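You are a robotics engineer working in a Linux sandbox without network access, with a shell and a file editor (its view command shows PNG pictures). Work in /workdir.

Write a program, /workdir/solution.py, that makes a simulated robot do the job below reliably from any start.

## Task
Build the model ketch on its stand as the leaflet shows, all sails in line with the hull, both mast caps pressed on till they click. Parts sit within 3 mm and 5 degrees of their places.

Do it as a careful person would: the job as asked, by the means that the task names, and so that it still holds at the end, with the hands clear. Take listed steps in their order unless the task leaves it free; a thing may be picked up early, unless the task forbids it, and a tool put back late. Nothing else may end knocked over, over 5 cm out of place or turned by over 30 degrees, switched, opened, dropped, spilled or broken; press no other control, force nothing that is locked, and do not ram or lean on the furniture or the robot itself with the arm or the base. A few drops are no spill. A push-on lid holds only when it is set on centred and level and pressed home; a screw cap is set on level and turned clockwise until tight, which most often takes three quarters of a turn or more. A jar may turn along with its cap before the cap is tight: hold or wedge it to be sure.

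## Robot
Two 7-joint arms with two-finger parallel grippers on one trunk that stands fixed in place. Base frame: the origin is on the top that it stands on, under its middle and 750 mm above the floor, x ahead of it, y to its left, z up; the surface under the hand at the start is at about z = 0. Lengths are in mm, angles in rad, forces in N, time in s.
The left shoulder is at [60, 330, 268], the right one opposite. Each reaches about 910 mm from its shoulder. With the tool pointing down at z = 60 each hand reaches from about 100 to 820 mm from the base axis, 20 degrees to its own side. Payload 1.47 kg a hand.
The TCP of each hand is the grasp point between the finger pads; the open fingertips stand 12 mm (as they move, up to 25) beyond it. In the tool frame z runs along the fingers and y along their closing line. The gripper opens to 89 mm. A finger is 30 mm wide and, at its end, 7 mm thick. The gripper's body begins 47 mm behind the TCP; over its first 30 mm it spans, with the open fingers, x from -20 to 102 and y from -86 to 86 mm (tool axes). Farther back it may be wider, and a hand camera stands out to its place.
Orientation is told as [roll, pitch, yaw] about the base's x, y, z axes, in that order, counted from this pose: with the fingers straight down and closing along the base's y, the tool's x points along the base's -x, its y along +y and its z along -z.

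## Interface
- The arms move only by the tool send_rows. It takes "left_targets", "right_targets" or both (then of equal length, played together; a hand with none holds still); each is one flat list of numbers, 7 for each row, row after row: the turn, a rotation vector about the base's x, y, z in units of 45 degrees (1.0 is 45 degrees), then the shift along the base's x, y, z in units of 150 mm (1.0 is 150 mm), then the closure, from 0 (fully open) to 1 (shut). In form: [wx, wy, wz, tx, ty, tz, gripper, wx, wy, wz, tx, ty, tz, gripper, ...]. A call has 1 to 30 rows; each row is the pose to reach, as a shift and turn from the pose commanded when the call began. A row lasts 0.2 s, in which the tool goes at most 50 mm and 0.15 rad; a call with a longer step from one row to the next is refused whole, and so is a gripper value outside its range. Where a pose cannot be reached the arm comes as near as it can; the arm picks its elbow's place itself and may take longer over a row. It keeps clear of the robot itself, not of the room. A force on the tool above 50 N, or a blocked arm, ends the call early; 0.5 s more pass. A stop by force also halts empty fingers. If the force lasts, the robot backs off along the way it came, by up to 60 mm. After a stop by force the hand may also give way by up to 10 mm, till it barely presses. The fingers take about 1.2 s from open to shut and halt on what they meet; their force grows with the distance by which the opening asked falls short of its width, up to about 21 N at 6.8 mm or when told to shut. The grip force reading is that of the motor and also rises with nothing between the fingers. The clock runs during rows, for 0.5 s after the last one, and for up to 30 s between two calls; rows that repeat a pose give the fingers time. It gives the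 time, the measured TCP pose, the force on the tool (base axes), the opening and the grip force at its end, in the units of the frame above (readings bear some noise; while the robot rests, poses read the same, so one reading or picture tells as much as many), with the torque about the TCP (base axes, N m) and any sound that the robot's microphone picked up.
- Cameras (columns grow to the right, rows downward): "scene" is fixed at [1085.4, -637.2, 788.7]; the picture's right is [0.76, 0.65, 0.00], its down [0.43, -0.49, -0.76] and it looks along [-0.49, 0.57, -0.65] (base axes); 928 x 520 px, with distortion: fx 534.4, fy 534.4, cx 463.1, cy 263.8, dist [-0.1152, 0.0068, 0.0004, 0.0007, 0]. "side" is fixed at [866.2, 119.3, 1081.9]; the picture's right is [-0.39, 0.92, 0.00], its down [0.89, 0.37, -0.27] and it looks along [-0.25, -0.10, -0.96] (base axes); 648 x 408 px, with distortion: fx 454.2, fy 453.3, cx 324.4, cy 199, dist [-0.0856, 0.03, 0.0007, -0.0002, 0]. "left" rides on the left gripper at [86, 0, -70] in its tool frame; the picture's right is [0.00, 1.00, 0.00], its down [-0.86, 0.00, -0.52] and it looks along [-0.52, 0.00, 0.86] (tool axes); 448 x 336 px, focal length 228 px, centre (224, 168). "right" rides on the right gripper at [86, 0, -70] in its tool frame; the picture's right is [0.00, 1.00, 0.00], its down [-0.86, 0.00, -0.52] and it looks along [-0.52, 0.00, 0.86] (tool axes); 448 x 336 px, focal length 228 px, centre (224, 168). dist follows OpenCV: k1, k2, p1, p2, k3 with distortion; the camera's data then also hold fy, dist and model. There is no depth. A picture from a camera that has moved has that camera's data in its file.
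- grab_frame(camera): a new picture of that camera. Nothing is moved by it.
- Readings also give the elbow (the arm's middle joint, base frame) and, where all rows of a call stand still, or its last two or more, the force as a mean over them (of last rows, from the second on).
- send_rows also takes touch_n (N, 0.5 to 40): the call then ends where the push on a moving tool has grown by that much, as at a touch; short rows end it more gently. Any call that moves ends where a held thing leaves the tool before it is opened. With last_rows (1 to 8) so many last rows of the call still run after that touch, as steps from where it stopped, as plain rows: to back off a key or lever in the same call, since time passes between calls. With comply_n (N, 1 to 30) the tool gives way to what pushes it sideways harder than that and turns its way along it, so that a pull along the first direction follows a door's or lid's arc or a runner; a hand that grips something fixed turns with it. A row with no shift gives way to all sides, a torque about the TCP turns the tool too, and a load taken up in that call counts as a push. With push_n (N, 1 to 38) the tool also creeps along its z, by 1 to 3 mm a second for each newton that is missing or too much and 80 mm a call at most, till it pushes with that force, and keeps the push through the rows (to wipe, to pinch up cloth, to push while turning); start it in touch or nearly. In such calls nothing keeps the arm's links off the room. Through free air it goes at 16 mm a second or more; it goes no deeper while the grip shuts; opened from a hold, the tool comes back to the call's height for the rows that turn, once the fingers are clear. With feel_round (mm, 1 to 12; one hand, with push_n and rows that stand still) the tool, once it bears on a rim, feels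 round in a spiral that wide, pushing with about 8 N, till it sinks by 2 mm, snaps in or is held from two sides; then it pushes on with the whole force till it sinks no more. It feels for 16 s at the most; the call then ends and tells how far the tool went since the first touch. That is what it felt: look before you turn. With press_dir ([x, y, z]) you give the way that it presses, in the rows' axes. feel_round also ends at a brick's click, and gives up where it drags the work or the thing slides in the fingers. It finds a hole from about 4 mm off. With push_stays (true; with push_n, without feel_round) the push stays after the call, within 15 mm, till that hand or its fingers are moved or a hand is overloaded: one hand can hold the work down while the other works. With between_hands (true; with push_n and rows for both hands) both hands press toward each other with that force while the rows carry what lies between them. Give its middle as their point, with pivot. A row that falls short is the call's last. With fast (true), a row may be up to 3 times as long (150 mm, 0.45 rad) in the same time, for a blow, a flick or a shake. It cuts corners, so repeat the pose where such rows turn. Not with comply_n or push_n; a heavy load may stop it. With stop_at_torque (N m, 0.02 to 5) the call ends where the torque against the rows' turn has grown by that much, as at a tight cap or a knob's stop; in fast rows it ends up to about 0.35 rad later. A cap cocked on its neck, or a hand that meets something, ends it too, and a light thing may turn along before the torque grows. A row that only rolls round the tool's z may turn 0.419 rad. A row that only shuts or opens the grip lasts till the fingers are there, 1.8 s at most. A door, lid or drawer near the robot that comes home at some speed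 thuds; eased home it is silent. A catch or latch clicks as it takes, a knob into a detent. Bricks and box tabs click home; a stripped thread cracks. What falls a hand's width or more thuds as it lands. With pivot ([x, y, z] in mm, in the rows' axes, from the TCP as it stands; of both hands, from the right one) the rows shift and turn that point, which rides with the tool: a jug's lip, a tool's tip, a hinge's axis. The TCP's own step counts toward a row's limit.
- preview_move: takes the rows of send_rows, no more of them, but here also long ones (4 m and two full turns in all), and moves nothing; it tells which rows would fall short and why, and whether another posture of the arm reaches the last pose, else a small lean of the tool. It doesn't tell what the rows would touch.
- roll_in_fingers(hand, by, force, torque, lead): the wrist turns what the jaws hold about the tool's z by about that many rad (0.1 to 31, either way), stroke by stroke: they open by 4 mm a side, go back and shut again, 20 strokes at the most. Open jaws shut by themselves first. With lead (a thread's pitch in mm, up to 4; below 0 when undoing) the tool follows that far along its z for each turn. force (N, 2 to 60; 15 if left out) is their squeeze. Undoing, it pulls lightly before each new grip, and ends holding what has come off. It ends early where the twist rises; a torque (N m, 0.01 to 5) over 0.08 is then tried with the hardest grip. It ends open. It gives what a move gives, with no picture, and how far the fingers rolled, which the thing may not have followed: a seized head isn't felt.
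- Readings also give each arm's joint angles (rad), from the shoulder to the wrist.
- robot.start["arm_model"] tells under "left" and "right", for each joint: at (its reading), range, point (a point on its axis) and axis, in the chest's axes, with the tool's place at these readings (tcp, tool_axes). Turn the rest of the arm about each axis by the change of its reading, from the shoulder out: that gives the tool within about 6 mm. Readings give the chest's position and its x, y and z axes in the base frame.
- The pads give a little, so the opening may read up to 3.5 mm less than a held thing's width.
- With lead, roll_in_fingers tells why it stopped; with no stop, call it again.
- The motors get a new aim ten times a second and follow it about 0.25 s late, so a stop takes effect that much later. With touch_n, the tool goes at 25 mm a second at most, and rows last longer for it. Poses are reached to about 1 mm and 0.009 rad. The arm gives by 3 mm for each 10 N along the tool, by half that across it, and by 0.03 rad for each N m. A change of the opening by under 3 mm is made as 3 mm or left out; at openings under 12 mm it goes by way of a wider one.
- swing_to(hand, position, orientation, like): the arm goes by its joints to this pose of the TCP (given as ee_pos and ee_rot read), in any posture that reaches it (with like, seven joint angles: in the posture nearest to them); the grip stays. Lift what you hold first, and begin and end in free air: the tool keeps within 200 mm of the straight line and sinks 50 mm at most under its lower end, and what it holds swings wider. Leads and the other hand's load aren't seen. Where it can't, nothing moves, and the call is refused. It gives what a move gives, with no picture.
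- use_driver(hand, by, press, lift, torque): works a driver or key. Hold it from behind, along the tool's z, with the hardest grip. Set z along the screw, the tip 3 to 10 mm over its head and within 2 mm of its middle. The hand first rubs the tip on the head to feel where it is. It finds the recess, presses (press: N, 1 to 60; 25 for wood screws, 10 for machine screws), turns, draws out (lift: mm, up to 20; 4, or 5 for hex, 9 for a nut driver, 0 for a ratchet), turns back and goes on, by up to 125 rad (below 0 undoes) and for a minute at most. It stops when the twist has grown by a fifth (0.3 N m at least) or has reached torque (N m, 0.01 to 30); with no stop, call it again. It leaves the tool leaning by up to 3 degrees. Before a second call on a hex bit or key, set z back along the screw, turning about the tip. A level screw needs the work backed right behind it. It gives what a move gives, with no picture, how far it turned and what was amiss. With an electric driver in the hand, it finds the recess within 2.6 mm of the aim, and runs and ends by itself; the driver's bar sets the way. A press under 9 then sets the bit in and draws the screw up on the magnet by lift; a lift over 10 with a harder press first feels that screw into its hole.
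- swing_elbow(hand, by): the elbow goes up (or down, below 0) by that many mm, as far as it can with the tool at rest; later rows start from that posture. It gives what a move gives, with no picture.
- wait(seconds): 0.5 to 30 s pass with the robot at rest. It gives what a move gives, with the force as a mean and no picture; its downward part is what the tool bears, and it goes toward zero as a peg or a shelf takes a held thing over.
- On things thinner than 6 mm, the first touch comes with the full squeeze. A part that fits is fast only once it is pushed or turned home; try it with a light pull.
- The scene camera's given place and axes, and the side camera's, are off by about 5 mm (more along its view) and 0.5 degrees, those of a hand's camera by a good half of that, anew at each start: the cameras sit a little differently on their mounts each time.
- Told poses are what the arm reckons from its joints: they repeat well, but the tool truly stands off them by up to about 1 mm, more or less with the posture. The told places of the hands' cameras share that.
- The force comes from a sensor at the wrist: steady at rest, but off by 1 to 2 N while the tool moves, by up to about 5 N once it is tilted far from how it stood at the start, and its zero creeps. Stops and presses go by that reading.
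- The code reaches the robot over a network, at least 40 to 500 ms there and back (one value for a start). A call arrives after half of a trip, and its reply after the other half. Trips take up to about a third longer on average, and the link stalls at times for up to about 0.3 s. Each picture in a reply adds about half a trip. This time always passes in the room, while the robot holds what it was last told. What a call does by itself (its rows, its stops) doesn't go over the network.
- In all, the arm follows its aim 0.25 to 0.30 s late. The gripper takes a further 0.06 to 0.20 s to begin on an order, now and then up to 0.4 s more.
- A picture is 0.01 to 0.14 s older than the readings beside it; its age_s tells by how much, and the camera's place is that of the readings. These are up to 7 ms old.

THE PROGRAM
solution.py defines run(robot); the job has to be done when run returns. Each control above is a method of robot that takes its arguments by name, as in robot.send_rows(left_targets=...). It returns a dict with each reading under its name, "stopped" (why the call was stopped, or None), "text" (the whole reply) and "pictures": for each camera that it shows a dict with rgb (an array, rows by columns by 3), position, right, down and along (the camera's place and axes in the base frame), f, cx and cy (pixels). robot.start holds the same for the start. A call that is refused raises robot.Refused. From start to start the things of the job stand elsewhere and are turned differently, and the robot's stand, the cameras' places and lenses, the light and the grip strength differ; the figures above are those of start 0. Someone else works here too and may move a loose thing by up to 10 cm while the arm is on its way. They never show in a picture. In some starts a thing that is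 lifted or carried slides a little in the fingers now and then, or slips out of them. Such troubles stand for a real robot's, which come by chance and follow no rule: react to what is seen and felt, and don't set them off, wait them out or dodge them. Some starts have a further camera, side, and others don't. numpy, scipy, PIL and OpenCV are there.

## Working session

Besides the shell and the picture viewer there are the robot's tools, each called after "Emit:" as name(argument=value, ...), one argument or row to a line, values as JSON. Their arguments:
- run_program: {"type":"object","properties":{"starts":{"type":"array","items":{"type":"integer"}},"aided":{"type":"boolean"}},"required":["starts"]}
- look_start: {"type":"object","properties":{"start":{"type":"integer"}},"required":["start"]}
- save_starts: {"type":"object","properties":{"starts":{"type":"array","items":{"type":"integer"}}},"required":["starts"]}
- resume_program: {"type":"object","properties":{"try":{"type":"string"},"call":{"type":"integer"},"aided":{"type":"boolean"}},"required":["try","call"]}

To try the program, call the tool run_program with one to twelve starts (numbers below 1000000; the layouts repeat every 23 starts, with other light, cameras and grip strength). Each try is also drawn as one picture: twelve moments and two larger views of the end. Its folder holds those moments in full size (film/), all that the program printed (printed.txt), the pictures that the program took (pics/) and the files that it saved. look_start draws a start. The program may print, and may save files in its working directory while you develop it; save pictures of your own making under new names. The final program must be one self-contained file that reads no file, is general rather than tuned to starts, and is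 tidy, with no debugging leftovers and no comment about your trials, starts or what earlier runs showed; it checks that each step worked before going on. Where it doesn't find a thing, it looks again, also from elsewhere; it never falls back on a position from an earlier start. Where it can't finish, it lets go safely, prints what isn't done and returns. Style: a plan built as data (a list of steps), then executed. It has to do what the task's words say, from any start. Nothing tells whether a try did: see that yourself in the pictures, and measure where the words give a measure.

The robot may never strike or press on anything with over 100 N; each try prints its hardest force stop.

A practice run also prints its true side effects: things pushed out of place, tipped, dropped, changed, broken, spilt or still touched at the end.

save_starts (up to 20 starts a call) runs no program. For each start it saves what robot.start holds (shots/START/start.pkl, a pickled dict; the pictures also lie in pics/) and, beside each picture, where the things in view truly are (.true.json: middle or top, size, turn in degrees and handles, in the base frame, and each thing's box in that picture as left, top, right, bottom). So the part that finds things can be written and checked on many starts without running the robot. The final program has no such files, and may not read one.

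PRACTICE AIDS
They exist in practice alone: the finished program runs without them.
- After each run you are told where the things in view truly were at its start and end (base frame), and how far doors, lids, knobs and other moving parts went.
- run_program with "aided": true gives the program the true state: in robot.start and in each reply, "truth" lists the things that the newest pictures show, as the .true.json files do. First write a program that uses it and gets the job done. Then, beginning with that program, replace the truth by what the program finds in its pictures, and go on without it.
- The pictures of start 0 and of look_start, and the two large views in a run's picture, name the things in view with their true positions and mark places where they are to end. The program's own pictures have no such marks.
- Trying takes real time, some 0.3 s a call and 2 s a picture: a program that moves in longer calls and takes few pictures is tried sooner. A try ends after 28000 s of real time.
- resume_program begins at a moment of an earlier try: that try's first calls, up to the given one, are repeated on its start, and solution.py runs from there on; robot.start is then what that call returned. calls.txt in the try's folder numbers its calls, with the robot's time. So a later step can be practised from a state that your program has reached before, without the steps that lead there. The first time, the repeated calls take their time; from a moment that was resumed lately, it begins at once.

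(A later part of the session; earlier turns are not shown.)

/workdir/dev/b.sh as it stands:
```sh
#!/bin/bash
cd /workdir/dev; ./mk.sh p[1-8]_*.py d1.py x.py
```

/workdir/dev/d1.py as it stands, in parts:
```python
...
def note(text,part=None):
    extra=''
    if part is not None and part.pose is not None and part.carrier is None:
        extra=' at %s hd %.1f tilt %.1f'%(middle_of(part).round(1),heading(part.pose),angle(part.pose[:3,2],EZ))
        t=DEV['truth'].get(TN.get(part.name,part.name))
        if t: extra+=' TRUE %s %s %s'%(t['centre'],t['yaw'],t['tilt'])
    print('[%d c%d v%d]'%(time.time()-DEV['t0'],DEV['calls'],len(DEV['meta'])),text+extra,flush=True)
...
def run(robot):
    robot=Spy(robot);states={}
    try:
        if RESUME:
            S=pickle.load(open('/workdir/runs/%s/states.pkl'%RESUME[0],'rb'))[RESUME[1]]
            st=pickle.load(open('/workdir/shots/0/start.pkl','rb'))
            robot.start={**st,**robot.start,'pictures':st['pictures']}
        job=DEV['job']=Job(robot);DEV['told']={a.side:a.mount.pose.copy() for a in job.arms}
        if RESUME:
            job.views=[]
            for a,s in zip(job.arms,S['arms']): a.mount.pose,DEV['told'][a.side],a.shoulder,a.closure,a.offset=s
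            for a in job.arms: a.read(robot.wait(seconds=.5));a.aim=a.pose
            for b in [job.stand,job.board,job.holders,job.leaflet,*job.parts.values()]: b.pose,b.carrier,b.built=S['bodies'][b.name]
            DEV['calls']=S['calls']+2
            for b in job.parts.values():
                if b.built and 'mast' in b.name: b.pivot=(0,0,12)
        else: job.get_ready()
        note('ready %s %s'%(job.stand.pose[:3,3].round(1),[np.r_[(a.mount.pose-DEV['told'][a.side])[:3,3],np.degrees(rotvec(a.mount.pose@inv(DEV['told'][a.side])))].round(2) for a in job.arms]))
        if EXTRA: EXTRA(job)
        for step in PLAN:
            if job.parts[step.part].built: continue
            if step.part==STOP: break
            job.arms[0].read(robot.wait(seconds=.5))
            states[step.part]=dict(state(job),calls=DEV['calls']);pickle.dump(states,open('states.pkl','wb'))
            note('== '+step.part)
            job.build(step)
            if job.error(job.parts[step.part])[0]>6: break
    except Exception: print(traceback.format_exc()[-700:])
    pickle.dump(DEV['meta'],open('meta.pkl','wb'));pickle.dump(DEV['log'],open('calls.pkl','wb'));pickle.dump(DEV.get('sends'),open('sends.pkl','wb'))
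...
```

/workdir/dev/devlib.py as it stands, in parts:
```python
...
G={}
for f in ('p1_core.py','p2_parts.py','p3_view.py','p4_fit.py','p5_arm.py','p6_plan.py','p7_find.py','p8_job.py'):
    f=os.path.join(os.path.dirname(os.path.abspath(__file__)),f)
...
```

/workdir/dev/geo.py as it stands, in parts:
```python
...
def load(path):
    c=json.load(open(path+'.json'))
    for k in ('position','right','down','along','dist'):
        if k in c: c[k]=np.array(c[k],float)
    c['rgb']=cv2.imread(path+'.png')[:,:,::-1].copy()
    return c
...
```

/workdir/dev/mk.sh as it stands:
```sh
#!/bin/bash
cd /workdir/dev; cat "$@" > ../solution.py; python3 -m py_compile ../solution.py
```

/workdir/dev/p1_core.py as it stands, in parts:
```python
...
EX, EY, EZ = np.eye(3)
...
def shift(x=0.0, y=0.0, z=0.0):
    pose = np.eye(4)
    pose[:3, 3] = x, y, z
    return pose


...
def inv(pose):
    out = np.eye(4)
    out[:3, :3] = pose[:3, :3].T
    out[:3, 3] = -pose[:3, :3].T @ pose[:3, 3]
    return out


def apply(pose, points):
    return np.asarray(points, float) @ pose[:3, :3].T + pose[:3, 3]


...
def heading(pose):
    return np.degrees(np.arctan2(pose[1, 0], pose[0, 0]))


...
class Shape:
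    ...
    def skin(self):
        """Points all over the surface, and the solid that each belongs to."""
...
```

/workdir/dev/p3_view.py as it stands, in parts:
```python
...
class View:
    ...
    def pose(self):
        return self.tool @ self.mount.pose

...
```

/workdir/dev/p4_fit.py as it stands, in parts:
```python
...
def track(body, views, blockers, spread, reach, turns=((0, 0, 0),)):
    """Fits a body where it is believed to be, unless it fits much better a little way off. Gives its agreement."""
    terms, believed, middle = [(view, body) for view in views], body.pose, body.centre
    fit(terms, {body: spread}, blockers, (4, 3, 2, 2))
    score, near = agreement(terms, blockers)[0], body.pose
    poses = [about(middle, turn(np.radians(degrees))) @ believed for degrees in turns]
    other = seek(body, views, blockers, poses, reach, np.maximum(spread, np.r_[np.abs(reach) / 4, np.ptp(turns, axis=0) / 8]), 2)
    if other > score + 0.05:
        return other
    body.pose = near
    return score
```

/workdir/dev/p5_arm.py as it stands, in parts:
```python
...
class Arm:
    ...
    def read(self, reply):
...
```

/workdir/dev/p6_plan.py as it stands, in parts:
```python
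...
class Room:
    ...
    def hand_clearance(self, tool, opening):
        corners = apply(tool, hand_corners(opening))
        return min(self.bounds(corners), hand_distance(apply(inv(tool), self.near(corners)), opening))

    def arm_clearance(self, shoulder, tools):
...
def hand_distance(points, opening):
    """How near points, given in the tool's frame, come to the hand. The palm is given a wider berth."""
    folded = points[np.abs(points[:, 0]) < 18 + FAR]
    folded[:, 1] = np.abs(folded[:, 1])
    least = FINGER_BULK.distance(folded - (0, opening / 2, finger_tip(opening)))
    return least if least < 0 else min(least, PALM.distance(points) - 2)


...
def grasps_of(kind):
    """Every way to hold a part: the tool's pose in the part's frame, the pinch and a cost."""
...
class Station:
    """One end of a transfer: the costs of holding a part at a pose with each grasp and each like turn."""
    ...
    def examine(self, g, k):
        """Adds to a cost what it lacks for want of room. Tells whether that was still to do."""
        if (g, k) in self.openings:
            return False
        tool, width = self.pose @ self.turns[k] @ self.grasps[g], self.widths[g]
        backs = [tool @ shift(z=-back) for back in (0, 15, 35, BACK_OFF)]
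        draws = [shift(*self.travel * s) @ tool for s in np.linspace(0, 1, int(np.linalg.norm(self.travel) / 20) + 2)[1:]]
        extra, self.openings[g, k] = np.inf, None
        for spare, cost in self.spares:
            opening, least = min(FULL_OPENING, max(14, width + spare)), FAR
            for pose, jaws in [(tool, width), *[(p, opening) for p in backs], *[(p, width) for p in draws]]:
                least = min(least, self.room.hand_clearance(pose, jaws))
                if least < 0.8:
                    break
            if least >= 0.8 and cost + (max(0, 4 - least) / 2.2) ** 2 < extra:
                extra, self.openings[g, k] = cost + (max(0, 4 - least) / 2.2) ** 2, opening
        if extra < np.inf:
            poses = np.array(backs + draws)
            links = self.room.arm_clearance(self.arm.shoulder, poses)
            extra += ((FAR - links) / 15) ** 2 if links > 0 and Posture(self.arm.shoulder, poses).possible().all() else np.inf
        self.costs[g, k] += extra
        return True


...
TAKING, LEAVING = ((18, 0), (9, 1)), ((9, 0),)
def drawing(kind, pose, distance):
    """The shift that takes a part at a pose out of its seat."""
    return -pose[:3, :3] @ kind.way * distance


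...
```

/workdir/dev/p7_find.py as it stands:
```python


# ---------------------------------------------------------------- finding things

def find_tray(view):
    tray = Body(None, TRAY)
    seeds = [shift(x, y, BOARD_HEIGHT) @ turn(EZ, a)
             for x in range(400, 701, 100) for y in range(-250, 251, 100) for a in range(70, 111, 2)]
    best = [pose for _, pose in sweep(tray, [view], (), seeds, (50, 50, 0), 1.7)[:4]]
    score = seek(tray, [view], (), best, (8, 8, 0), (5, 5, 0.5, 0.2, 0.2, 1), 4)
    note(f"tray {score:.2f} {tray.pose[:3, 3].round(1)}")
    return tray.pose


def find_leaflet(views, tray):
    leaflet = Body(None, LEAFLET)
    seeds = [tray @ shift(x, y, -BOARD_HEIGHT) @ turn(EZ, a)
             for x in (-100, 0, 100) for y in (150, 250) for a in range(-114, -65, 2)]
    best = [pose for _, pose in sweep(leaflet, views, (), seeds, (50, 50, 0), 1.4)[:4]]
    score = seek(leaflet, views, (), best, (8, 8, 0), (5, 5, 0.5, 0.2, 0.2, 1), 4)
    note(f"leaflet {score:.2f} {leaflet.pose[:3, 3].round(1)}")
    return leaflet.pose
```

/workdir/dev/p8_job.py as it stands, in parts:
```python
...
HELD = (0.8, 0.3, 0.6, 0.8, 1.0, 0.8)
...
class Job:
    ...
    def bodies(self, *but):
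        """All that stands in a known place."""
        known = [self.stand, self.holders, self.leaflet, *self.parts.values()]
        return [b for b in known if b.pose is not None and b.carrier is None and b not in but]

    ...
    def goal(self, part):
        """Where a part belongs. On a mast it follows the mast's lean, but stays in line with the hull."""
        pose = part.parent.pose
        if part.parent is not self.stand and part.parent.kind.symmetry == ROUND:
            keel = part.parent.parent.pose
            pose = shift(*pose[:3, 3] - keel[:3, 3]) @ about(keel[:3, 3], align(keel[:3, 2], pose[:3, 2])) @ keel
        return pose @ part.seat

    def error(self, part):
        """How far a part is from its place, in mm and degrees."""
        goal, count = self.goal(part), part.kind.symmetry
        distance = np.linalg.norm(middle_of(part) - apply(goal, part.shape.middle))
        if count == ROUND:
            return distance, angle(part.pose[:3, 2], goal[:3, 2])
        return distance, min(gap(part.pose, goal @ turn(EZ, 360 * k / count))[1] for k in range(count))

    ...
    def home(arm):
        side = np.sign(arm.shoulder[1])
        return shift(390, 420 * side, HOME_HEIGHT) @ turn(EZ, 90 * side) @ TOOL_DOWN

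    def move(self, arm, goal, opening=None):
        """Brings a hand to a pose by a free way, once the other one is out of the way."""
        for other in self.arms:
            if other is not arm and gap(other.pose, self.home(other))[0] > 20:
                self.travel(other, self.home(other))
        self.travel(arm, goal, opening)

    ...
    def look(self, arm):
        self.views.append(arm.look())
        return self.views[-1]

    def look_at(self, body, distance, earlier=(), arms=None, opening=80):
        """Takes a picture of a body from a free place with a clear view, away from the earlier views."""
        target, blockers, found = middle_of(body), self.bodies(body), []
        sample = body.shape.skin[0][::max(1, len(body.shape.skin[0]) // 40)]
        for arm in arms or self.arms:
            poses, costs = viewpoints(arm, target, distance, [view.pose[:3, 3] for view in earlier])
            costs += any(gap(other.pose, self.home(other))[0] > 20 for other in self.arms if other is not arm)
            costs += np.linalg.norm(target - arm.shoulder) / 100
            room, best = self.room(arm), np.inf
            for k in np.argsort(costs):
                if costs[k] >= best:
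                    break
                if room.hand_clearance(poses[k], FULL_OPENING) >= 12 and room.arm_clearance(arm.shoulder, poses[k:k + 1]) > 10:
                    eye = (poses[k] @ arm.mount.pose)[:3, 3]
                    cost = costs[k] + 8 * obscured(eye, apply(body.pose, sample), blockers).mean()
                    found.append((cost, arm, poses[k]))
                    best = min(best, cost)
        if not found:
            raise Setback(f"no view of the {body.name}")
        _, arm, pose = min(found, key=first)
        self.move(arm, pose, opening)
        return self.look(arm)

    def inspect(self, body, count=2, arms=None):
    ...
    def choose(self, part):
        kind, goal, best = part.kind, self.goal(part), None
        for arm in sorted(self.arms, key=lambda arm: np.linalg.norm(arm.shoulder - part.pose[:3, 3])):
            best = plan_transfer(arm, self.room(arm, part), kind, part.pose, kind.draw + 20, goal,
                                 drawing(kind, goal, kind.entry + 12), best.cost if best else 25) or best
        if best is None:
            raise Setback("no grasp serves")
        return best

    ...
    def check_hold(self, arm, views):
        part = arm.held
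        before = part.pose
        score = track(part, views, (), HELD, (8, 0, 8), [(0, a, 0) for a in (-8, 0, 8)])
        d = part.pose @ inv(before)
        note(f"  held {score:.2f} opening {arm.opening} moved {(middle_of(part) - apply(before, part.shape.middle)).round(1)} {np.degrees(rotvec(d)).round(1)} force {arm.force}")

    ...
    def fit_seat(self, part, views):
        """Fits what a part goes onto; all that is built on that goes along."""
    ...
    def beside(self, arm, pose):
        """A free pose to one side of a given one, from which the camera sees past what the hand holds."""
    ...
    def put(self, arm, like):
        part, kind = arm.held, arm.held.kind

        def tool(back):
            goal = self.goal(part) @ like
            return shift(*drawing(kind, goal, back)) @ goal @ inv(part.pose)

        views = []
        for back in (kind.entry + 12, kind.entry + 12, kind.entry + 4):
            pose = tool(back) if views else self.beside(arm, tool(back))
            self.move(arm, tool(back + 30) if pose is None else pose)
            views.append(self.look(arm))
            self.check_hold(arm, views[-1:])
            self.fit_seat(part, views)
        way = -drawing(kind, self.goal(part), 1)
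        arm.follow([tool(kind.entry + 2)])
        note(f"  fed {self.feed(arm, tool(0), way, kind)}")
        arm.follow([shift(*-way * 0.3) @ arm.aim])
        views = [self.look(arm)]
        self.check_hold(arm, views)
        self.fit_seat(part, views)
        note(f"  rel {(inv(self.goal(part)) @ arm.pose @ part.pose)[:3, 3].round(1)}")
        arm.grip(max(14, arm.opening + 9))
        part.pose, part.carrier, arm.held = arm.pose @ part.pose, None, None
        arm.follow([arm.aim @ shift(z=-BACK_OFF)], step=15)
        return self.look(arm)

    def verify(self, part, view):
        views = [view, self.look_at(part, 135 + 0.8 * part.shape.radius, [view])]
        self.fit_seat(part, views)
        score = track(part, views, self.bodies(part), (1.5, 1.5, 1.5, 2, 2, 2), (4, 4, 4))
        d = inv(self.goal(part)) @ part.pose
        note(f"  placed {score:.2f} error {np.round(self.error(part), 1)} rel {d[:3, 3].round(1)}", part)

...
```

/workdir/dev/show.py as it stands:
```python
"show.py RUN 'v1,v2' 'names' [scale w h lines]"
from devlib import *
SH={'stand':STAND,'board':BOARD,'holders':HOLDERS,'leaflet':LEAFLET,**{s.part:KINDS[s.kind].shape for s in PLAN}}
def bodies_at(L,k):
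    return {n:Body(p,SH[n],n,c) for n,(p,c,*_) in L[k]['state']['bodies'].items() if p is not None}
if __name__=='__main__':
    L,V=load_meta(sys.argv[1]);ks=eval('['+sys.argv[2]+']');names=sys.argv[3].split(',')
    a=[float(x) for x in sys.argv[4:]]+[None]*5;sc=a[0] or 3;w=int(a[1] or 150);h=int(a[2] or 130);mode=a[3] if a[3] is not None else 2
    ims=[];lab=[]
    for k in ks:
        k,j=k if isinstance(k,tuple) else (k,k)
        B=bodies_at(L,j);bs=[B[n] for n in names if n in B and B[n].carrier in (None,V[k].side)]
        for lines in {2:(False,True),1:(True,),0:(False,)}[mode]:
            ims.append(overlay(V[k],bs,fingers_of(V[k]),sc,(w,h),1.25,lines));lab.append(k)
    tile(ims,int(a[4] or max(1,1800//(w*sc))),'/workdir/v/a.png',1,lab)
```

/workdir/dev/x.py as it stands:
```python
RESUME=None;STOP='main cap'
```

```bash
cd /workdir/dev; cat > t12.py <<'E'
"t12.py RUN part : why planning fails in the last state of a run"
from devlib import *
exec(open('d1.py').read())
def job_at(run,k=-1):
    import glob
    L=pickle.load(open(glob.glob('/workdir/runs/%s*/meta.pkl'%run)[0],'rb'));S=L[k]['state']
    class R: start=pickle.load(open('../shots/0/start.pkl','rb'))
    job=Job(R())
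    for a,s in zip(job.arms,S['arms']): a.mount.pose=s[0];a.pose=a.aim=job.home(a)
    for b in [job.stand,job.board,job.holders,job.leaflet,*job.parts.values()]: b.pose,b.carrier,b.built=S['bodies'][b.name]
    return job
def why(job,part,goal=None,n=400):
    kind=part.kind;goal=job.goal(part) if goal is None else goal
    grasps,pinches,costs=grasps_of(kind);widths=np.array([p.width for p in pinches])
    for arm in job.arms:
        room=job.room(arm,part)
        a=Station(arm,room,kind,part.pose,EZ*(kind.draw+20),grasps,widths,TAKING);b=Station(arm,room,kind,goal,drawing(kind,goal,kind.entry+12),grasps,widths,LEAVING)
        tot=costs+a.costs.min(1)+b.costs.min(1)
        print(arm.side,'reach take',np.isfinite(a.costs.min(1)).sum(),'leave',np.isfinite(b.costs.min(1)).sum(),'both',np.isfinite(tot).sum())
        rows=[]
        for g in np.argsort(tot)[:n]:
            if not np.isfinite(tot[g]): break
            r=[]
            for st in (a,b):
                k=st.costs[g].argmin();tool=st.pose@st.turns[k]@grasps[g]
                r+=[room.hand_clearance(tool,widths[g]),room.hand_clearance(tool,max(14,widths[g]+9)),room.arm_clearance(arm.shoulder,tool[None])]
            rows.append((min(r),tot[g],g,r))
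        for m,t,g,r in sorted(rows,key=first,reverse=True)[:4]: print('  cost %.1f'%t,grasps[g][:3,3],grasps[g][:3,2],np.round(r,1))
if __name__=='__main__':
    job=job_at(sys.argv[1]);why(job,job.parts[sys.argv[2]])
E
python t12.py 020 bowsprit
```

```text
left reach take 676 leave 1330 both 676
  cost 5.7 [61.07  0.   23.9 ] [ 0.13  0.   -0.99] [ 2.1  1.8 20.   5.5  6.3 20. ]
  cost 5.7 [61.07  0.   23.9 ] [ 0.13  0.   -0.99] [ 2.1  1.8 20.   5.5  6.3 20. ]
  cost 4.5 [56.11  0.   23.25] [ 0.13  0.   -0.99] [ 2.1  1.8 20.   1.8  5.  20. ]
  cost 4.5 [56.11  0.   23.25] [ 0.13  0.   -0.99] [ 2.1  1.8 20.   1.8  5.  20. ]
right reach take 108 leave 662 both 94
  cost 16.7 [40.14 -0.   20.55] [ 0.87  0.   -0.5 ] [  0.1  -0.1 -13.1   1.    2.   20. ]
  cost 15.6 [37.64 -0.   16.22] [ 0.87  0.   -0.5 ] [  0.1  -0.1 -13.4  -2.5   2.   20. ]
  cost 16.0 [41.   -0.   20.05] [ 0.87  0.   -0.5 ] [ -0.5  -1.1 -13.7   1.    2.   20. ]
  cost 12.9 [36.72 -0.   14.26] [ 0.79  0.   -0.61] [  0.6   0.4 -13.8  -2.5   1.8  20. ]
```

```bash
cd /workdir/dev; cat > t13.py <<'E'
from t12 import *
job=job_at('020');part=job.parts['bowsprit'];kind=part.kind;goal=job.goal(part);arm=job.arms[0]
grasps,pinches,costs=grasps_of(kind);widths=np.array([p.width for p in pinches]);room=job.room(arm,part)
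a=Station(arm,room,kind,part.pose,EZ*(kind.draw+20),grasps,widths,TAKING);b=Station(arm,room,kind,goal,drawing(kind,goal,kind.entry+12),grasps,widths,LEAVING)
tot=costs+a.costs.min(1)+b.costs.min(1)
print(job.leaflet.pose[:3,3],heading(job.leaflet.pose),job.stand.pose[:3,3])
for g in np.argsort(tot)[:400]:
    if np.allclose(grasps[g][:3,3],[61.07,0,23.9],atol=.1):
      for st in (a,b):
        tool=st.pose@grasps[g];print(tot[g],grasps[g][:3,0],[(round(room.hand_clearance(tool@shift(z=-k),26),1),round(room.arm_clearance(arm.shoulder,(tool@shift(z=-k))[None]),1)) for k in (0,15,35,60)],[round(room.hand_clearance(shift(*st.travel*s)@tool,8),1) for s in (.3,.6,1)])
        st.examine(g,0);print(st.costs[g])
      print(hand_distance(apply(inv(grasps[g]), kind.shape.skin[0]),14))
E
python t13.py
```

```text
[317.53 -90.29   1.44] 3.0913588662038847 [499.5  -65.9   11.36]
5.708535864440347 [0.99 0.   0.13] [(np.float64(2.0), 20.0), (np.float64(17.0), 20.0), (18.0, 20.0), (18.0, 20.0)] [np.float64(8.0), np.float64(13.9), 18.0]
[0.91]
5.708535864440347 [0.99 0.   0.13] [(np.float64(9.5), 20.0), (np.float64(14.8), 20.0), (18.0, 20.0), (18.0, 20.0)] [np.float64(15.4), np.float64(2.9), np.float64(-7.0)]
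[inf]
2.999999999999999
5.708535864440347 [-0.99  0.   -0.13] [(np.float64(2.0), 20.0), (np.float64(17.0), 20.0), (18.0, 20.0), (18.0, 20.0)] [np.float64(8.0), np.float64(13.9), 18.0]
[0.91]
5.708535864440347 [-0.99  0.   -0.13] [(np.float64(9.5), 20.0), (np.float64(14.8), 20.0), (18.0, 20.0), (18.0, 20.0)] [np.float64(15.4), np.float64(2.9), np.float64(-7.0)]
[inf]
3.0
```

```bash
cd /workdir/dev; python - <<'E'
s=open('p8_job.py').read()
s=s.replace("drawing(kind, goal, kind.entry + 12), best.cost if best else 25)","drawing(kind, goal, kind.entry + 3), best.cost if best else 25)")
s=s.replace('''        for back in (kind.entry + 12, kind.entry + 12, kind.entry + 4):
            pose = tool(back) if views else self.beside(arm, tool(back))
            self.move(arm, tool(back + 30) if pose is None else pose)
''','''        for rise in (10, 10, 1):
            pose = shift(z=rise) @ tool(kind.entry + 3)
            other = pose if views else self.beside(arm, pose)
            self.move(arm, shift(z=30) @ pose if other is None else other)
''')
open('p8_job.py','w').write(s)
s=open('p6_plan.py').read()
s=s.replace("int(np.linalg.norm(self.travel) / 20) + 2)[1:]]\n","int(np.linalg.norm(self.travel) / 20) + 2)[1:]]\n        draws.append(shift(z=10) @ draws[-1])\n")
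open('p6_plan.py','w').write(s)
E
python -c "
import pickle;S=pickle.load(open('../runs/020_start16/states.pkl','rb'));print({k:v['calls'] for k,v in S.items()})"
printf "RESUME=('020_start16','bowsprit');STOP='main cap'\n" > x.py; ./b.sh
```

```text
{'red hull': 79, 'blue hull': 137, 'rudder': 206, 'bowsprit': 267}
```

Emit:
resume_program(
  try="020_start16",
  call=267,
  aided=true,
)

```text
start 16: the program ran to its end; ended at 465 s after 66 calls; force stops 0; side effects: none; picture: runs/021_start16/film.png
truly, at the start (base frame, mm): red lower hull middle [675.0, -280.0, 28.0], turned 90.0 degrees; blue upper hull middle [707.0, 187.0, 34.0], turned -88.0 degrees; rudder middle [600.0, -402.0, 49.0], turned 90.0 degrees; bowsprit middle [600.0, 259.0, 25.0], turned -90.0 degrees; deck cabin middle [516.0, -489.0, 20.0], turned -37.0 degrees; lifebuoy middle [612.0, -191.0, 15.0], turned -163.0 degrees; water cask middle [549.0, 111.0, 21.0], turned 111.0 degrees; dinghy middle [610.0, 73.0, 19.0], turned -114.0 degrees; fore hatch middle [657.0, -60.0, 18.0], turned -164.0 degrees; long mast middle [525.0, 345.0, 109.0], turned 90.0 degrees; short mast middle [525.0, -445.0, 71.0], turned 90.0 degrees; large sail middle [410.0, -346.0, 75.0], turned 90.0 degrees; topsail middle [410.0, 306.0, 42.0], turned 90.0 degrees; small sail middle [495.0, -349.0, 63.0], turned 90.0 degrees; foresail middle [490.0, 238.0, 84.0], turned 90.0 degrees; mast cap middle [626.0, 399.0, 7.0], turned -87.0 degrees
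truly, at the end (base frame, mm): red lower hull middle [501.0, -60.0, 58.0], turned 90.0 degrees; blue upper hull middle [501.0, -60.0, 88.0], turned 90.0 degrees; rudder middle [501.0, -211.0, 78.0], turned 90.0 degrees; bowsprit middle [500.0, 102.0, 91.0], turned -153.0 degrees; deck cabin middle [516.0, -489.0, 20.0], turned -36.0 degrees; lifebuoy middle [612.0, -191.0, 15.0], turned -163.0 degrees; water cask middle [549.0, 111.0, 21.0], turned 111.0 degrees; dinghy middle [610.0, 73.0, 19.0], turned -114.0 degrees; fore hatch middle [657.0, -60.0, 18.0], turned -164.0 degrees; long mast middle [525.0, 345.0, 109.0], turned 90.0 degrees; short mast middle [525.0, -445.0, 71.0], turned 90.0 degrees; large sail middle [410.0, -346.0, 75.0], turned 90.0 degrees; topsail middle [410.0, 306.0, 41.0], turned 90.0 degrees; small sail middle [495.0, -349.0, 62.0], turned 90.0 degrees; foresail middle [490.0, 239.0, 84.0], turned 90.0 degrees; mast cap middle [626.0, 399.0, 7.0], turned -87.0 degrees
[179 c269 v0] ready [499.5 -65.9  11.4] [array([-0.79,  1.4 ,  0.56,  0.4 ,  0.03, -0.11]), array([ 2.42,  1.81, -2.83, -0.43, -0.12,  0.07])]
[179 c270 v0] == bowsprit
[191 c286 v2]   located bowsprit 0.66 at [599.5 259.3  24.9] hd 90.0 tilt 0.3 TRUE [600.0, 260.0, 25.0] -30.0 90
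[192 c286 v2]   plan left cost 9.1 tilt 30 grasp [47.4  0.  22.4] z [ 0.5   0.   -0.87] x [-0.87  0.   -0.5 ] open 26
[196 c292 v3]   hover 0.65 at [599.9 258.6  24.9] hd 90.0 tilt 0.3 TRUE [600.0, 260.0, 25.0] -30.0 90
[198 c296 v4]   around at [600.  257.5  25.8] hd 90.0 tilt 0.2 TRUE [600.0, 260.0, 25.0] -30.0 90
[199 c297 v4]   gripped 8.1 force [ 0.  -0.2 -0.8]
[201 c300 v5]   held 0.58 opening 8.1 moved [ 0.3  0.1 -0.2] [ 0.2 -0.1  0.1] force [ 0.5  0.1 -1. ]
[205 c305 v6]   held 0.60 opening 8.1 moved [ 0.1 -0.  -0.1] [0. 0. 0.] force [ 0.3 -0.2 -0.9]
[205 c305 v6]   seat 0.66 moved [ 0.1 -0.2 -0.4] [-0.1 -0.2 -0. ]
[207 c308 v7]   held 0.56 opening 8.1 moved [0. 0. 0.] [ 0.1 -0.  -0.2] force [ 0.   0.1 -1.1]
[207 c308 v7]   seat 0.61 moved [ 0.1 -0.2  0.1] [ 0.1 -0.3  0. ]
[209 c311 v8]   held 0.36 opening 8.1 moved [-0.3  0.   0. ] [0.  0.5 0. ] force [ 0.1  0.  -0.7]
[209 c311 v8]   seat 0.66 moved [-0.   0.  -0.1] [ 0.1 -0.5 -0.1]
[212 c314 v8]     left 31.9 against 0.5 across [-0.3 -0.   0.3] aside [0. 0. 0.] None
[213 c315 v8]     left 29.4 against 0.6 across [0.2 0.  0.1] aside [-0. -0.  0.] None
[217 c318 v8]     left 13.9 against 0.6 across [-0.1 -0.   0.5] aside [-0.  -0.   0.1] None
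[219 c319 v8]     left 6.6 against -0.7 across [ 0.2  0.  -1. ] aside [-0.1 -0.   0.2] stop
[220 c320 v8]     left 3.0 against 0.7 across [ 0.1 -0.   1. ] aside [ 0.   0.  -0.1] None
[221 c321 v8]     left 1.2 against 0.7 across [-0.3 -0.   1. ] aside [ 0.  -0.   0.2] None
[222 c322 v8]     left -0.9 against 0.9 across [ 0.2 -0.   1.4] aside [-0.1 -0.   0.6] None
[223 c323 v8]     left -2.3 against 2.1 across [-0.5 -0.   1.2] aside [ 0.  -0.   1.1] None
[223 c323 v8]   fed True
[226 c326 v9]   held 0.24 opening 8.1 moved [ 5.8  0.1 -5.9] [0.2 0.5 0.3] force [-0.1  2.2  2. ]
[226 c326 v9]   seat 0.72 moved [-0.1 -0.8  0.3] [ 0.2 -0.2  0.1]
[226 c326 v9]   rel [-9.4  0.6  2.9]
[231 c333 v11]   seat 0.62 moved [ 0.3 -0.1 -0.2] [-0.3 -0.  -0.4]
[231 c333 v11]   placed 0.43 error [7.7 2.3] rel [-7.2  0.3  2.5] at [500.   94.1  94.4] hd 89.8 tilt 2.3 TRUE [500.0, 102.0, 91.0] -153.0 90
```

```bash
cd /workdir/dev; python show.py 021 '(7,8),(8,8),(9,8),(10,10)' 'bowsprit,blue hull' 3 200 150 1 2
```

```text
(no output)
```

View /workdir/v/a.png

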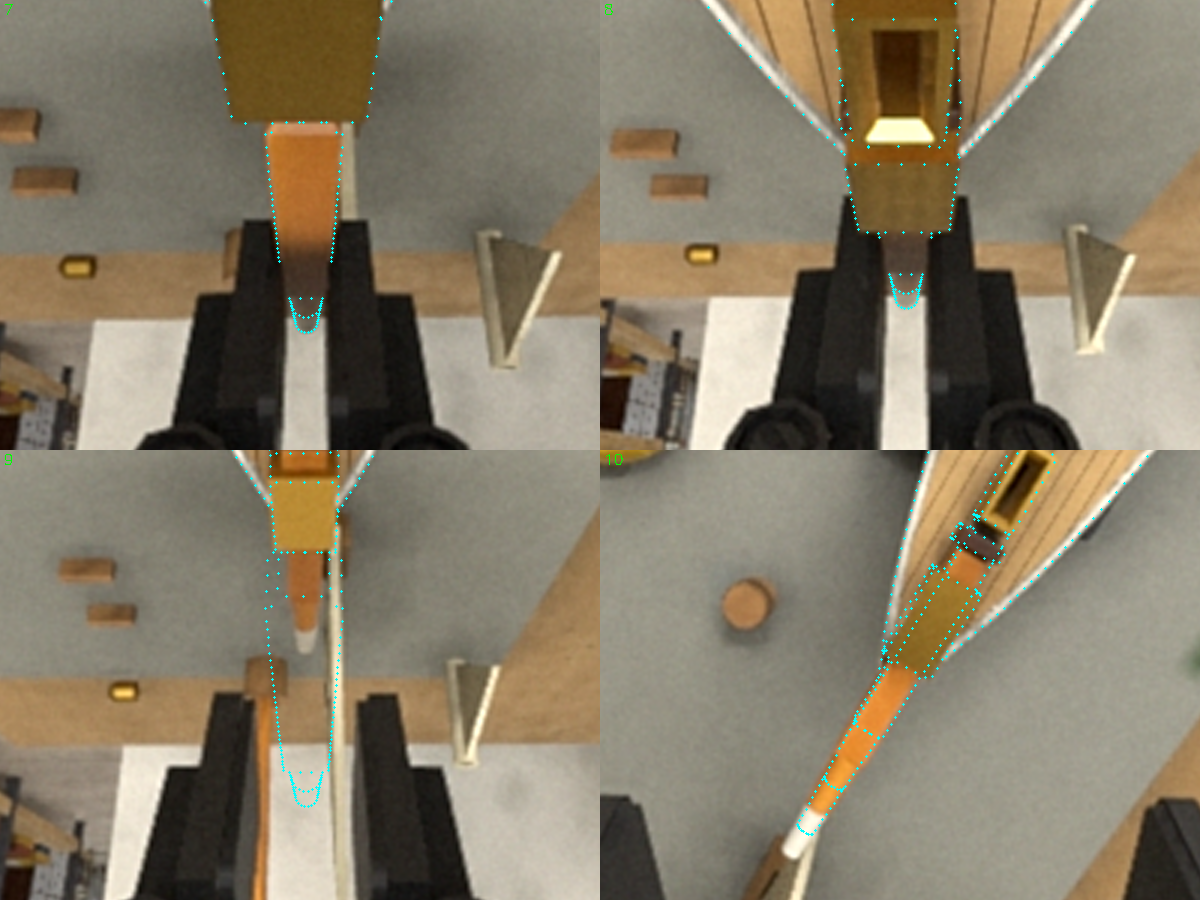

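```bash
cd /workdir/dev; python - <<'E'
s=open('p8_job.py').read()
s=s.replace("score = track(part, views, (), HELD, (8, 0, 8), [(0, a, 0) for a in (-8, 0, 8)])","score = track(part, views, self.bodies(), HELD, (8, 0, 8), [(0, a, 0) for a in (-8, 0, 8)])")
s=s.replace('''        views = [self.look(arm)]
        self.check_hold(arm, views)
        self.fit_seat(part, views)
        note(f"  rel''','''        self.look(arm)
        note(f"  rel''')
s=s.replace("        score = track(part, views, self.bodies(part), (1.5, 1.5, 1.5, 2, 2, 2), (4, 4, 4))\n","        score = track(part, views, self.bodies(part), (1.5, 1.5, 1.5, 2, 2, 2), (4, 4, 4))\n")
open('p8_job.py','w').write(s)
s=open('p4_fit.py').read()
s=s.replace("if other > score + 0.05:","if other > max(score + 0.08, 0.35):")
open('p4_fit.py','w').write(s)
s=open('d1.py').read()
s=s.replace("if job.error(job.parts[step.part])[0]>6: break","if job.error(job.parts[step.part])[0]>9: break")
open('d1.py','w').write(s)
E
./b.sh
```

```text
(no output)
```

Emit:
resume_program(
  try="020_start16",
  call=267,
  aided=true,
)

```text
start 16: the program ran to its end; ended at 979 s after 499 calls; force stops 0; side effects: none; picture: runs/022_start16/film.png
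truly, at the start (base frame, mm): red lower hull middle [675.0, -280.0, 28.0], turned 90.0 degrees; blue upper hull middle [707.0, 187.0, 34.0], turned -88.0 degrees; rudder middle [600.0, -402.0, 49.0], turned 90.0 degrees; bowsprit middle [600.0, 259.0, 25.0], turned -90.0 degrees; deck cabin middle [516.0, -489.0, 20.0], turned -37.0 degrees; lifebuoy middle [612.0, -191.0, 15.0], turned -163.0 degrees; water cask middle [549.0, 111.0, 21.0], turned 111.0 degrees; dinghy middle [610.0, 73.0, 19.0], turned -114.0 degrees; fore hatch middle [657.0, -60.0, 18.0], turned -164.0 degrees; long mast middle [525.0, 345.0, 109.0], turned 90.0 degrees; short mast middle [525.0, -445.0, 71.0], turned 90.0 degrees; large sail middle [410.0, -346.0, 75.0], turned 90.0 degrees; topsail middle [410.0, 306.0, 42.0], turned 90.0 degrees; small sail middle [495.0, -349.0, 63.0], turned 90.0 degrees; foresail middle [490.0, 238.0, 84.0], turned 90.0 degrees; mast cap middle [626.0, 399.0, 7.0], turned -87.0 degrees
truly, at the end (base frame, mm): red lower hull middle [500.0, -55.0, 58.0], turned 91.0 degrees; blue upper hull middle [500.0, -54.0, 88.0], turned 90.0 degrees; rudder middle [501.0, -205.0, 78.0], turned 90.0 degrees; bowsprit middle [499.0, 108.0, 91.0], turned -158.0 degrees; deck cabin middle [516.0, -489.0, 20.0], turned -36.0 degrees; lifebuoy middle [612.0, -190.0, 15.0], turned -163.0 degrees; water cask middle [500.0, -89.0, 97.0], turned 6.0 degrees; dinghy middle [500.0, -46.0, 95.0], turned 90.0 degrees; fore hatch middle [500.0, 16.0, 94.0], turned -180.0 degrees; long mast middle [525.0, 346.0, 109.0], turned 90.0 degrees; short mast middle [525.0, -444.0, 71.0], turned 90.0 degrees; large sail middle [410.0, -346.0, 75.0], turned 90.0 degrees; topsail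 middle [410.0, 307.0, 41.0], turned 90.0 degrees; small sail middle [495.0, -348.0, 62.0], turned 90.0 degrees; foresail middle [490.0, 239.0, 84.0], turned 90.0 degrees; mast cap middle [626.0, 399.0, 7.0], turned -87.0 degrees
 None
[396 c688 v41]     left 2.2 against 4.7 across [-0.6 -0.1 -0. ] aside [-0.6 -0.7 -0. ] None
[398 c690 v41]     left 2.2 against 4.6 across [ 1.  -0.4  0. ] aside [-2.6 -1.1 -0. ] None
[401 c692 v41]     left 2.2 against 5.4 across [0.3 0.7 0. ] aside [-1.7 -1.4 -0. ] None
[403 c694 v41]     left 2.6 against 3.7 across [ 2.3 -2.8  0. ] aside [-2.6  1.1 -0. ] None
[405 c696 v41]     left 2.7 against 3.9 across [ 1.2 -2.9  0. ] aside [-2.   0.4 -0. ] None
[408 c698 v41]     left 2.5 against 3.8 across [ 1.8 -1.8  0. ] aside [-1.7 -0.5 -0. ] None
[410 c700 v41]     left 2.2 against 3.7 across [-0.1 -0.7 -0. ] aside [-1.  -1.1 -0. ] None
[413 c702 v41]     left 2.7 against 2.8 across [ 0.7 -8.2 -0. ] aside [-1.1  2.6 -0. ] None
[415 c704 v41]     left 2.8 against 5.0 across [ 0.2 -6.7 -0. ] aside [-1.   1.7 -0. ] None
[418 c706 v41]     left 2.6 against 5.3 across [-0.7 -4.9 -0. ] aside [-1.   0.8 -0. ] None
[420 c708 v41]     left 2.2 against 4.4 across [-0.2 -1.  -0. ] aside [-1.1 -0.1 -0. ] None
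[422 c710 v41]     left 1.8 against 5.1 across [-0.6  4.1  0. ] aside [-1.3 -1.  -0. ] None
[425 c712 v41]     left 2.3 against 5.1 across [-0.5  5.4  0. ] aside [-1.4 -0.1 -0. ] None
[428 c714 v41]     left 2.3 against 3.8 across [0.5 4.  0. ] aside [-1.5  0.8 -0. ] None
[430 c716 v41]     left 2.1 against 2.6 across [ 0.4 -0.1  0. ] aside [-1.4  1.7 -0. ] None
[433 c718 v41]     left 2.3 against 2.8 across [-1.8 -0.3 -0. ] aside [1.1 2.6 0. ] None
[435 c719 v41]   fed False
[437 c722 v42]   rel [ 2.  -0.5  2. ]
[443 c731 v44]   seat 0.60 moved [ 0.2  3.7 -0.3] [ 0.   0.7 -0.4]
[443 c731 v44]   placed 0.59 error [0.2 1. ] rel [-0.1 -0.2 -0.1] at [500.1 -47.   95.5] hd 91.3 tilt 0.5 TRUE [500.0, -46.0, 95.0] 90.0 0
[444 c732 v44] == cabin
[455 c749 v46]   located cabin 0.24 at [ 516.  -489.3   20.2] hd -37.5 tilt 0.9 TRUE [516.0, -489.0, 20.0] -36.0 15
[455 c749 v46]   SEARCH by truth
[462 c760 v48]   plan right cost 6.2 tilt 9 grasp [-7.6  0.  30.8] z [ 0.13  0.   -0.99] x [-0.99  0.   -0.13] open 39.8
[466 c766 v49]   hover 0.19 at [ 515.5 -488.5   20.1] hd 143.8 tilt 1.5 TRUE [516.0, -489.0, 20.0] -36.0 15
Traceback (most recent call last):
  File "solution.py", line 1497, in run
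    job.build(step)
    ~~~~~~~~~^^^^^^
  File "solution.py", line 1394, in build
    self.take(part, transfer, views)
    ~~~~~~~~~^^^^^^^^^^^^^^^^^^^^^^^
  File "solution.py", line 1269, in take
    raise Setback("it is no longer there")
<run_path>.Setback: it is no longer there
```

```bash
cd /workdir; cut -c1-130 runs/022_start16/printed.txt | grep -v "held\|seat\|hover\|around" | sed -n 1,75p
```

```text
[1 c269 v0] ready [499.5 -65.9  11.4] [array([-0.79,  1.4 ,  0.56,  0.4 ,  0.03, -0.11]), array([ 2.42,  1.81, -2.83, -0.43, -0.12
[1 c270 v0] == bowsprit
[12 c286 v2]   located bowsprit 0.67 at [599.8 259.3  24.9] hd 90.1 tilt 0.5 TRUE [600.0, 260.0, 25.0] -30.0 90
[13 c286 v2]   plan left cost 9.1 tilt 30 grasp [47.4  0.  22.4] z [ 0.5   0.   -0.87] x [-0.87  0.   -0.5 ] open 26
[21 c297 v4]   gripped 8.1 force [ 0.1  0.1 -0.6]
[34 c314 v8]     left 32.1 against 0.5 across [ 0.3  0.  -0.5] aside [0. 0. 0.] None
[35 c315 v8]     left 29.5 against 1.0 across [0.2 0.  0.6] aside [ 0.1  0.  -0.1] None
[36 c316 v8]     left 28.1 against 0.7 across [0.4 0.  0.2] aside [0.1 0.  0. ] None
[37 c317 v8]     left 26.2 against 0.5 across [ 0.  -0.  -0.4] aside [0.2 0.  0.1] None
[39 c318 v8]     left 17.6 against -0.1 across [ 0.2 -0.  -0.9] aside [0.2 0.  0. ] stop
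[41 c319 v8]     left 17.1 against 0.3 across [-0.1 -0.  -0.5] aside [ 0.3  0.  -0.3] stop
[42 c320 v8]     left 16.7 against -0.2 across [-0.2 -0.  -0.5] aside [ 0.2  0.  -0.4] stop
[46 c323 v8]     left 2.8 against 1.1 across [0.1 0.  1.4] aside [ 0.3  0.  -0.5] None
[47 c324 v8]     left 0.4 against 1.1 across [0.3 0.  0.8] aside [0.3 0.  0. ] None
[48 c325 v8]     left -1.7 against 1.1 across [0.3 0.  0.2] aside [0.4 0.  0.3] None
[49 c326 v8]     left -2.6 against 2.2 across [0. 0. 0.] aside [0.5 0.  0.3] None
[49 c326 v8]   fed True
[51 c329 v9]   rel [-3.  -0.2  0.1]
[56 c336 v11]   placed 0.59 error [0.8 2.6] rel [-0.7 -0.   0.3] at [499.9 100.5  91.4] hd 90.3 tilt 2.8 TRUE [500.0, 102.0, 91.0]
[57 c337 v11] == cask
[65 c350 v13]   located cask 0.65 at [548.6 110.4  20.3] hd 110.9 tilt 0.2 TRUE [549.0, 111.0, 21.0] 111.0 0
[67 c350 v13]   plan left cost 1.2 tilt 0 grasp [ 0.  0. 29.] z [ 0.  0. -1.] x [-1.  0.  0.] open 33.4
[72 c358 v15]   gripped 15.9 force [ 0.1  0.  -0.7]
[85 c376 v19]     left 10.9 against 1.6 across [-0.1 -0.4 -0. ] aside [0. 0. 0.] None
[87 c377 v19]     left 10.7 against 1.4 across [-0.2 -0.6 -0. ] aside [-0.  -0.1 -0. ] None
[87 c378 v19]     left 7.8 against -0.6 across [ 0.5 -0.5 -0. ] aside [-0.1 -0.2 -0. ] None
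[88 c379 v19]     left 5.2 against -0.1 across [-0.1 -1.4 -0. ] aside [ 0.1 -0.4 -0. ] None
[89 c380 v19]     left 3.8 against 2.1 across [-0.6  0.3  0. ] aside [ 0.  -0.9 -0. ] None
[90 c381 v19]     left 3.8 against 3.1 across [-0.  0.  0.] aside [-0.1 -0.8 -0. ] None
[92 c383 v19]     left 3.8 against 1.0 across [-0.2 -3.7 -0. ] aside [1.2 1.  0. ] None
[93 c384 v19]     left 3.8 against 2.5 across [-0.9 -3.1 -0. ] aside [ 1.1  0.3 -0. ] None
[95 c386 v19]     left 3.8 against 3.6 across [-2.1 -0.7  0. ] aside [ 0.9 -0.6 -0. ] None
[97 c388 v19]     left 3.8 against 2.9 across [-0.4 -1.  -0. ] aside [ 0.  -0.9 -0. ] None
[99 c390 v19]     left 3.8 against 3.5 across [-1.5  0.   0. ] aside [-0.3 -1.7 -0. ] None
[101 c392 v19]     left 3.8 against 3.1 across [-0.  -0.2 -0. ] aside [-1.2 -1.7 -0. ] None
[103 c394 v19]     left 3.8 against 4.0 across [-1.8  0.   0. ] aside [ 1.  -1.2 -0. ] None
[105 c396 v19]     left 3.8 against 4.0 across [-1.2  0.8  0. ] aside [ 0.1 -1.1 -0. ] None
[108 c398 v19]     left 3.8 against 3.3 across [-0.1 -0.3 -0. ] aside [-0.7 -0.6 -0. ] None
[110 c400 v19]     left 3.8 against 3.1 across [0.4 0.6 0. ] aside [-1.2 -1.  -0. ] None
[112 c402 v19]     left 4.1 against 2.6 across [ 0.6 -2.  -0. ] aside [-0.7 -0.2  0. ] None
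[114 c404 v19]     left 4.0 against 2.2 across [ 0.9 -0.4 -0. ] aside [-0.4 -1.1 -0. ] None
[116 c405 v19]     left 3.8 against 5.7 across [-1.3  1.7  0. ] aside [-0.1 -1.2 -0. ] None
[119 c407 v19]     left 3.8 against 3.4 across [ 0.8 -0.5 -0. ] aside [-0.6 -0.5 -0. ] None
[121 c409 v19]     left 3.8 against 4.0 across [-0.3  0.8  0. ] aside [ 0.1 -0.9 -0. ] None
[124 c411 v19]     left 3.9 against 2.9 across [ 0.4 -1.5 -0. ] aside [-0.2 -0.1 -0. ] None
[126 c413 v19]     left 3.8 against 4.5 across [-1.3  1.2  0. ] aside [ 0. -1. -0.] None
[129 c415 v19]     left 3.8 against 3.5 across [ 0.7 -0.4 -0. ] aside [-0.6 -0.4 -0. ] None
[131 c417 v19]     left 3.8 against 4.5 across [-1.2  1.2  0. ] aside [ 0.2 -0.8 -0. ] None
[134 c419 v19]     left 3.8 against 3.4 across [ 0.5 -0.5 -0. ] aside [-0.5 -0.1  0. ] None
[136 c421 v19]     left 3.9 against 2.3 across [ 1.3 -3.6 -0. ] aside [-1.   1.2  0. ] None
[138 c422 v19]     left 3.9 against 4.0 across [ 0.5 -2.2 -0. ] aside [-0.7  0.5  0. ] None
[140 c424 v19]     left 3.8 against 3.1 across [ 0.4 -1.2 -0. ] aside [-0.5 -0.4 -0. ] None
[142 c426 v19]     left 3.8 against 3.3 across [ 0.4 -0.2 -0. ] aside [-0.2 -1.2 -0. ] None
[145 c428 v19]     left 3.7 against 2.8 across [-2.  -5.7 -0. ] aside [2.2 1.8 0. ] None
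[148 c430 v19]     left 3.9 against 3.9 across [-2.1 -6.4 -0. ] aside [1.9 0.9 0. ] None
[150 c432 v19]     left 4.0 against 4.1 across [-2.  -5.3 -0. ] aside [ 1.6  0.1 -0. ] None
[153 c434 v19]     left 3.9 against 2.8 across [-1.2 -4.9 -0. ] aside [ 1.3 -0.8 -0. ] None
[156 c436 v19]     left 3.9 against 3.9 across [-2.  -1.6 -0. ] aside [ 1.  -1.6 -0. ] None
[159 c438 v19]     left 3.8 against 4.5 across [-1.5  1.2  0. ] aside [ 0.3 -2.2 -0. ] None
[161 c440 v19]     left 3.6 against 4.8 across [-0.8  3.5  0. ] aside [-0.4 -1.6 -0. ] None
[163 c442 v19]     left 3.4 against 4.7 across [-0.7  3.5  0. ] aside [-0.6 -0.8 -0. ] None
[165 c444 v19]     left 3.4 against 4.0 across [0.1 2.2 0. ] aside [-0.7  0.1  0. ] None
[168 c446 v19]     left 3.4 against 5.0 across [0.7 0.3 0. ] aside [-0.7  1.   0. ] None
[171 c448 v19]     left 3.2 against 5.5 across [-2.2  2.1  0. ] aside [ 2.8 -0.3 -0. ] None
[174 c450 v19]     left 3.0 against 4.6 across [-1.6  0.7  0. ] aside [ 2.1  0.4 -0. ] None
[176 c452 v19]     left 3.0 against 4.3 across [-1.6  0.9  0. ] aside [1.3 0.7 0. ] None
[178 c454 v19]     left 3.1 against 3.4 across [-0.1 -0.5 -0. ] aside [0.5 1.2 0. ] None
[180 c456 v19]     left 2.8 against 5.4 across [-2.6  4.   0. ] aside [ 1.8 -2.2 -0. ] None
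[183 c458 v19]     left 3.0 against 5.6 across [-2.3  4.1  0. ] aside [ 1.3 -1.4 -0. ] None
[185 c460 v19]     left 2.9 against 4.6 across [-1.4  1.9  0. ] aside [ 0.8 -0.6 -0. ] None
[188 c462 v19]     left 2.8 against 4.7 across [-1.   1.9  0. ] aside [ 0.3  0.1 -0. ] None
[191 c464 v19]     left 2.8 against 3.5 across [0.4 0.5 0. ] aside [-0.1  0.9  0. ] None
[194 c466 v19]     left 2.6 against 5.0 across [-1.1  4.4  0. ] aside [-0.3 -2.8 -0. ] None
[197 c468 v19]     left 2.6 against 4.8 across [-1.1  4.3  0. ] aside [-0.5 -1.9 -0. ] None
[200 c470 v19]     left 2.7 against 4.6 across [0.7 1.8 0. ] aside [-0.7 -1.  -0. ] None
```

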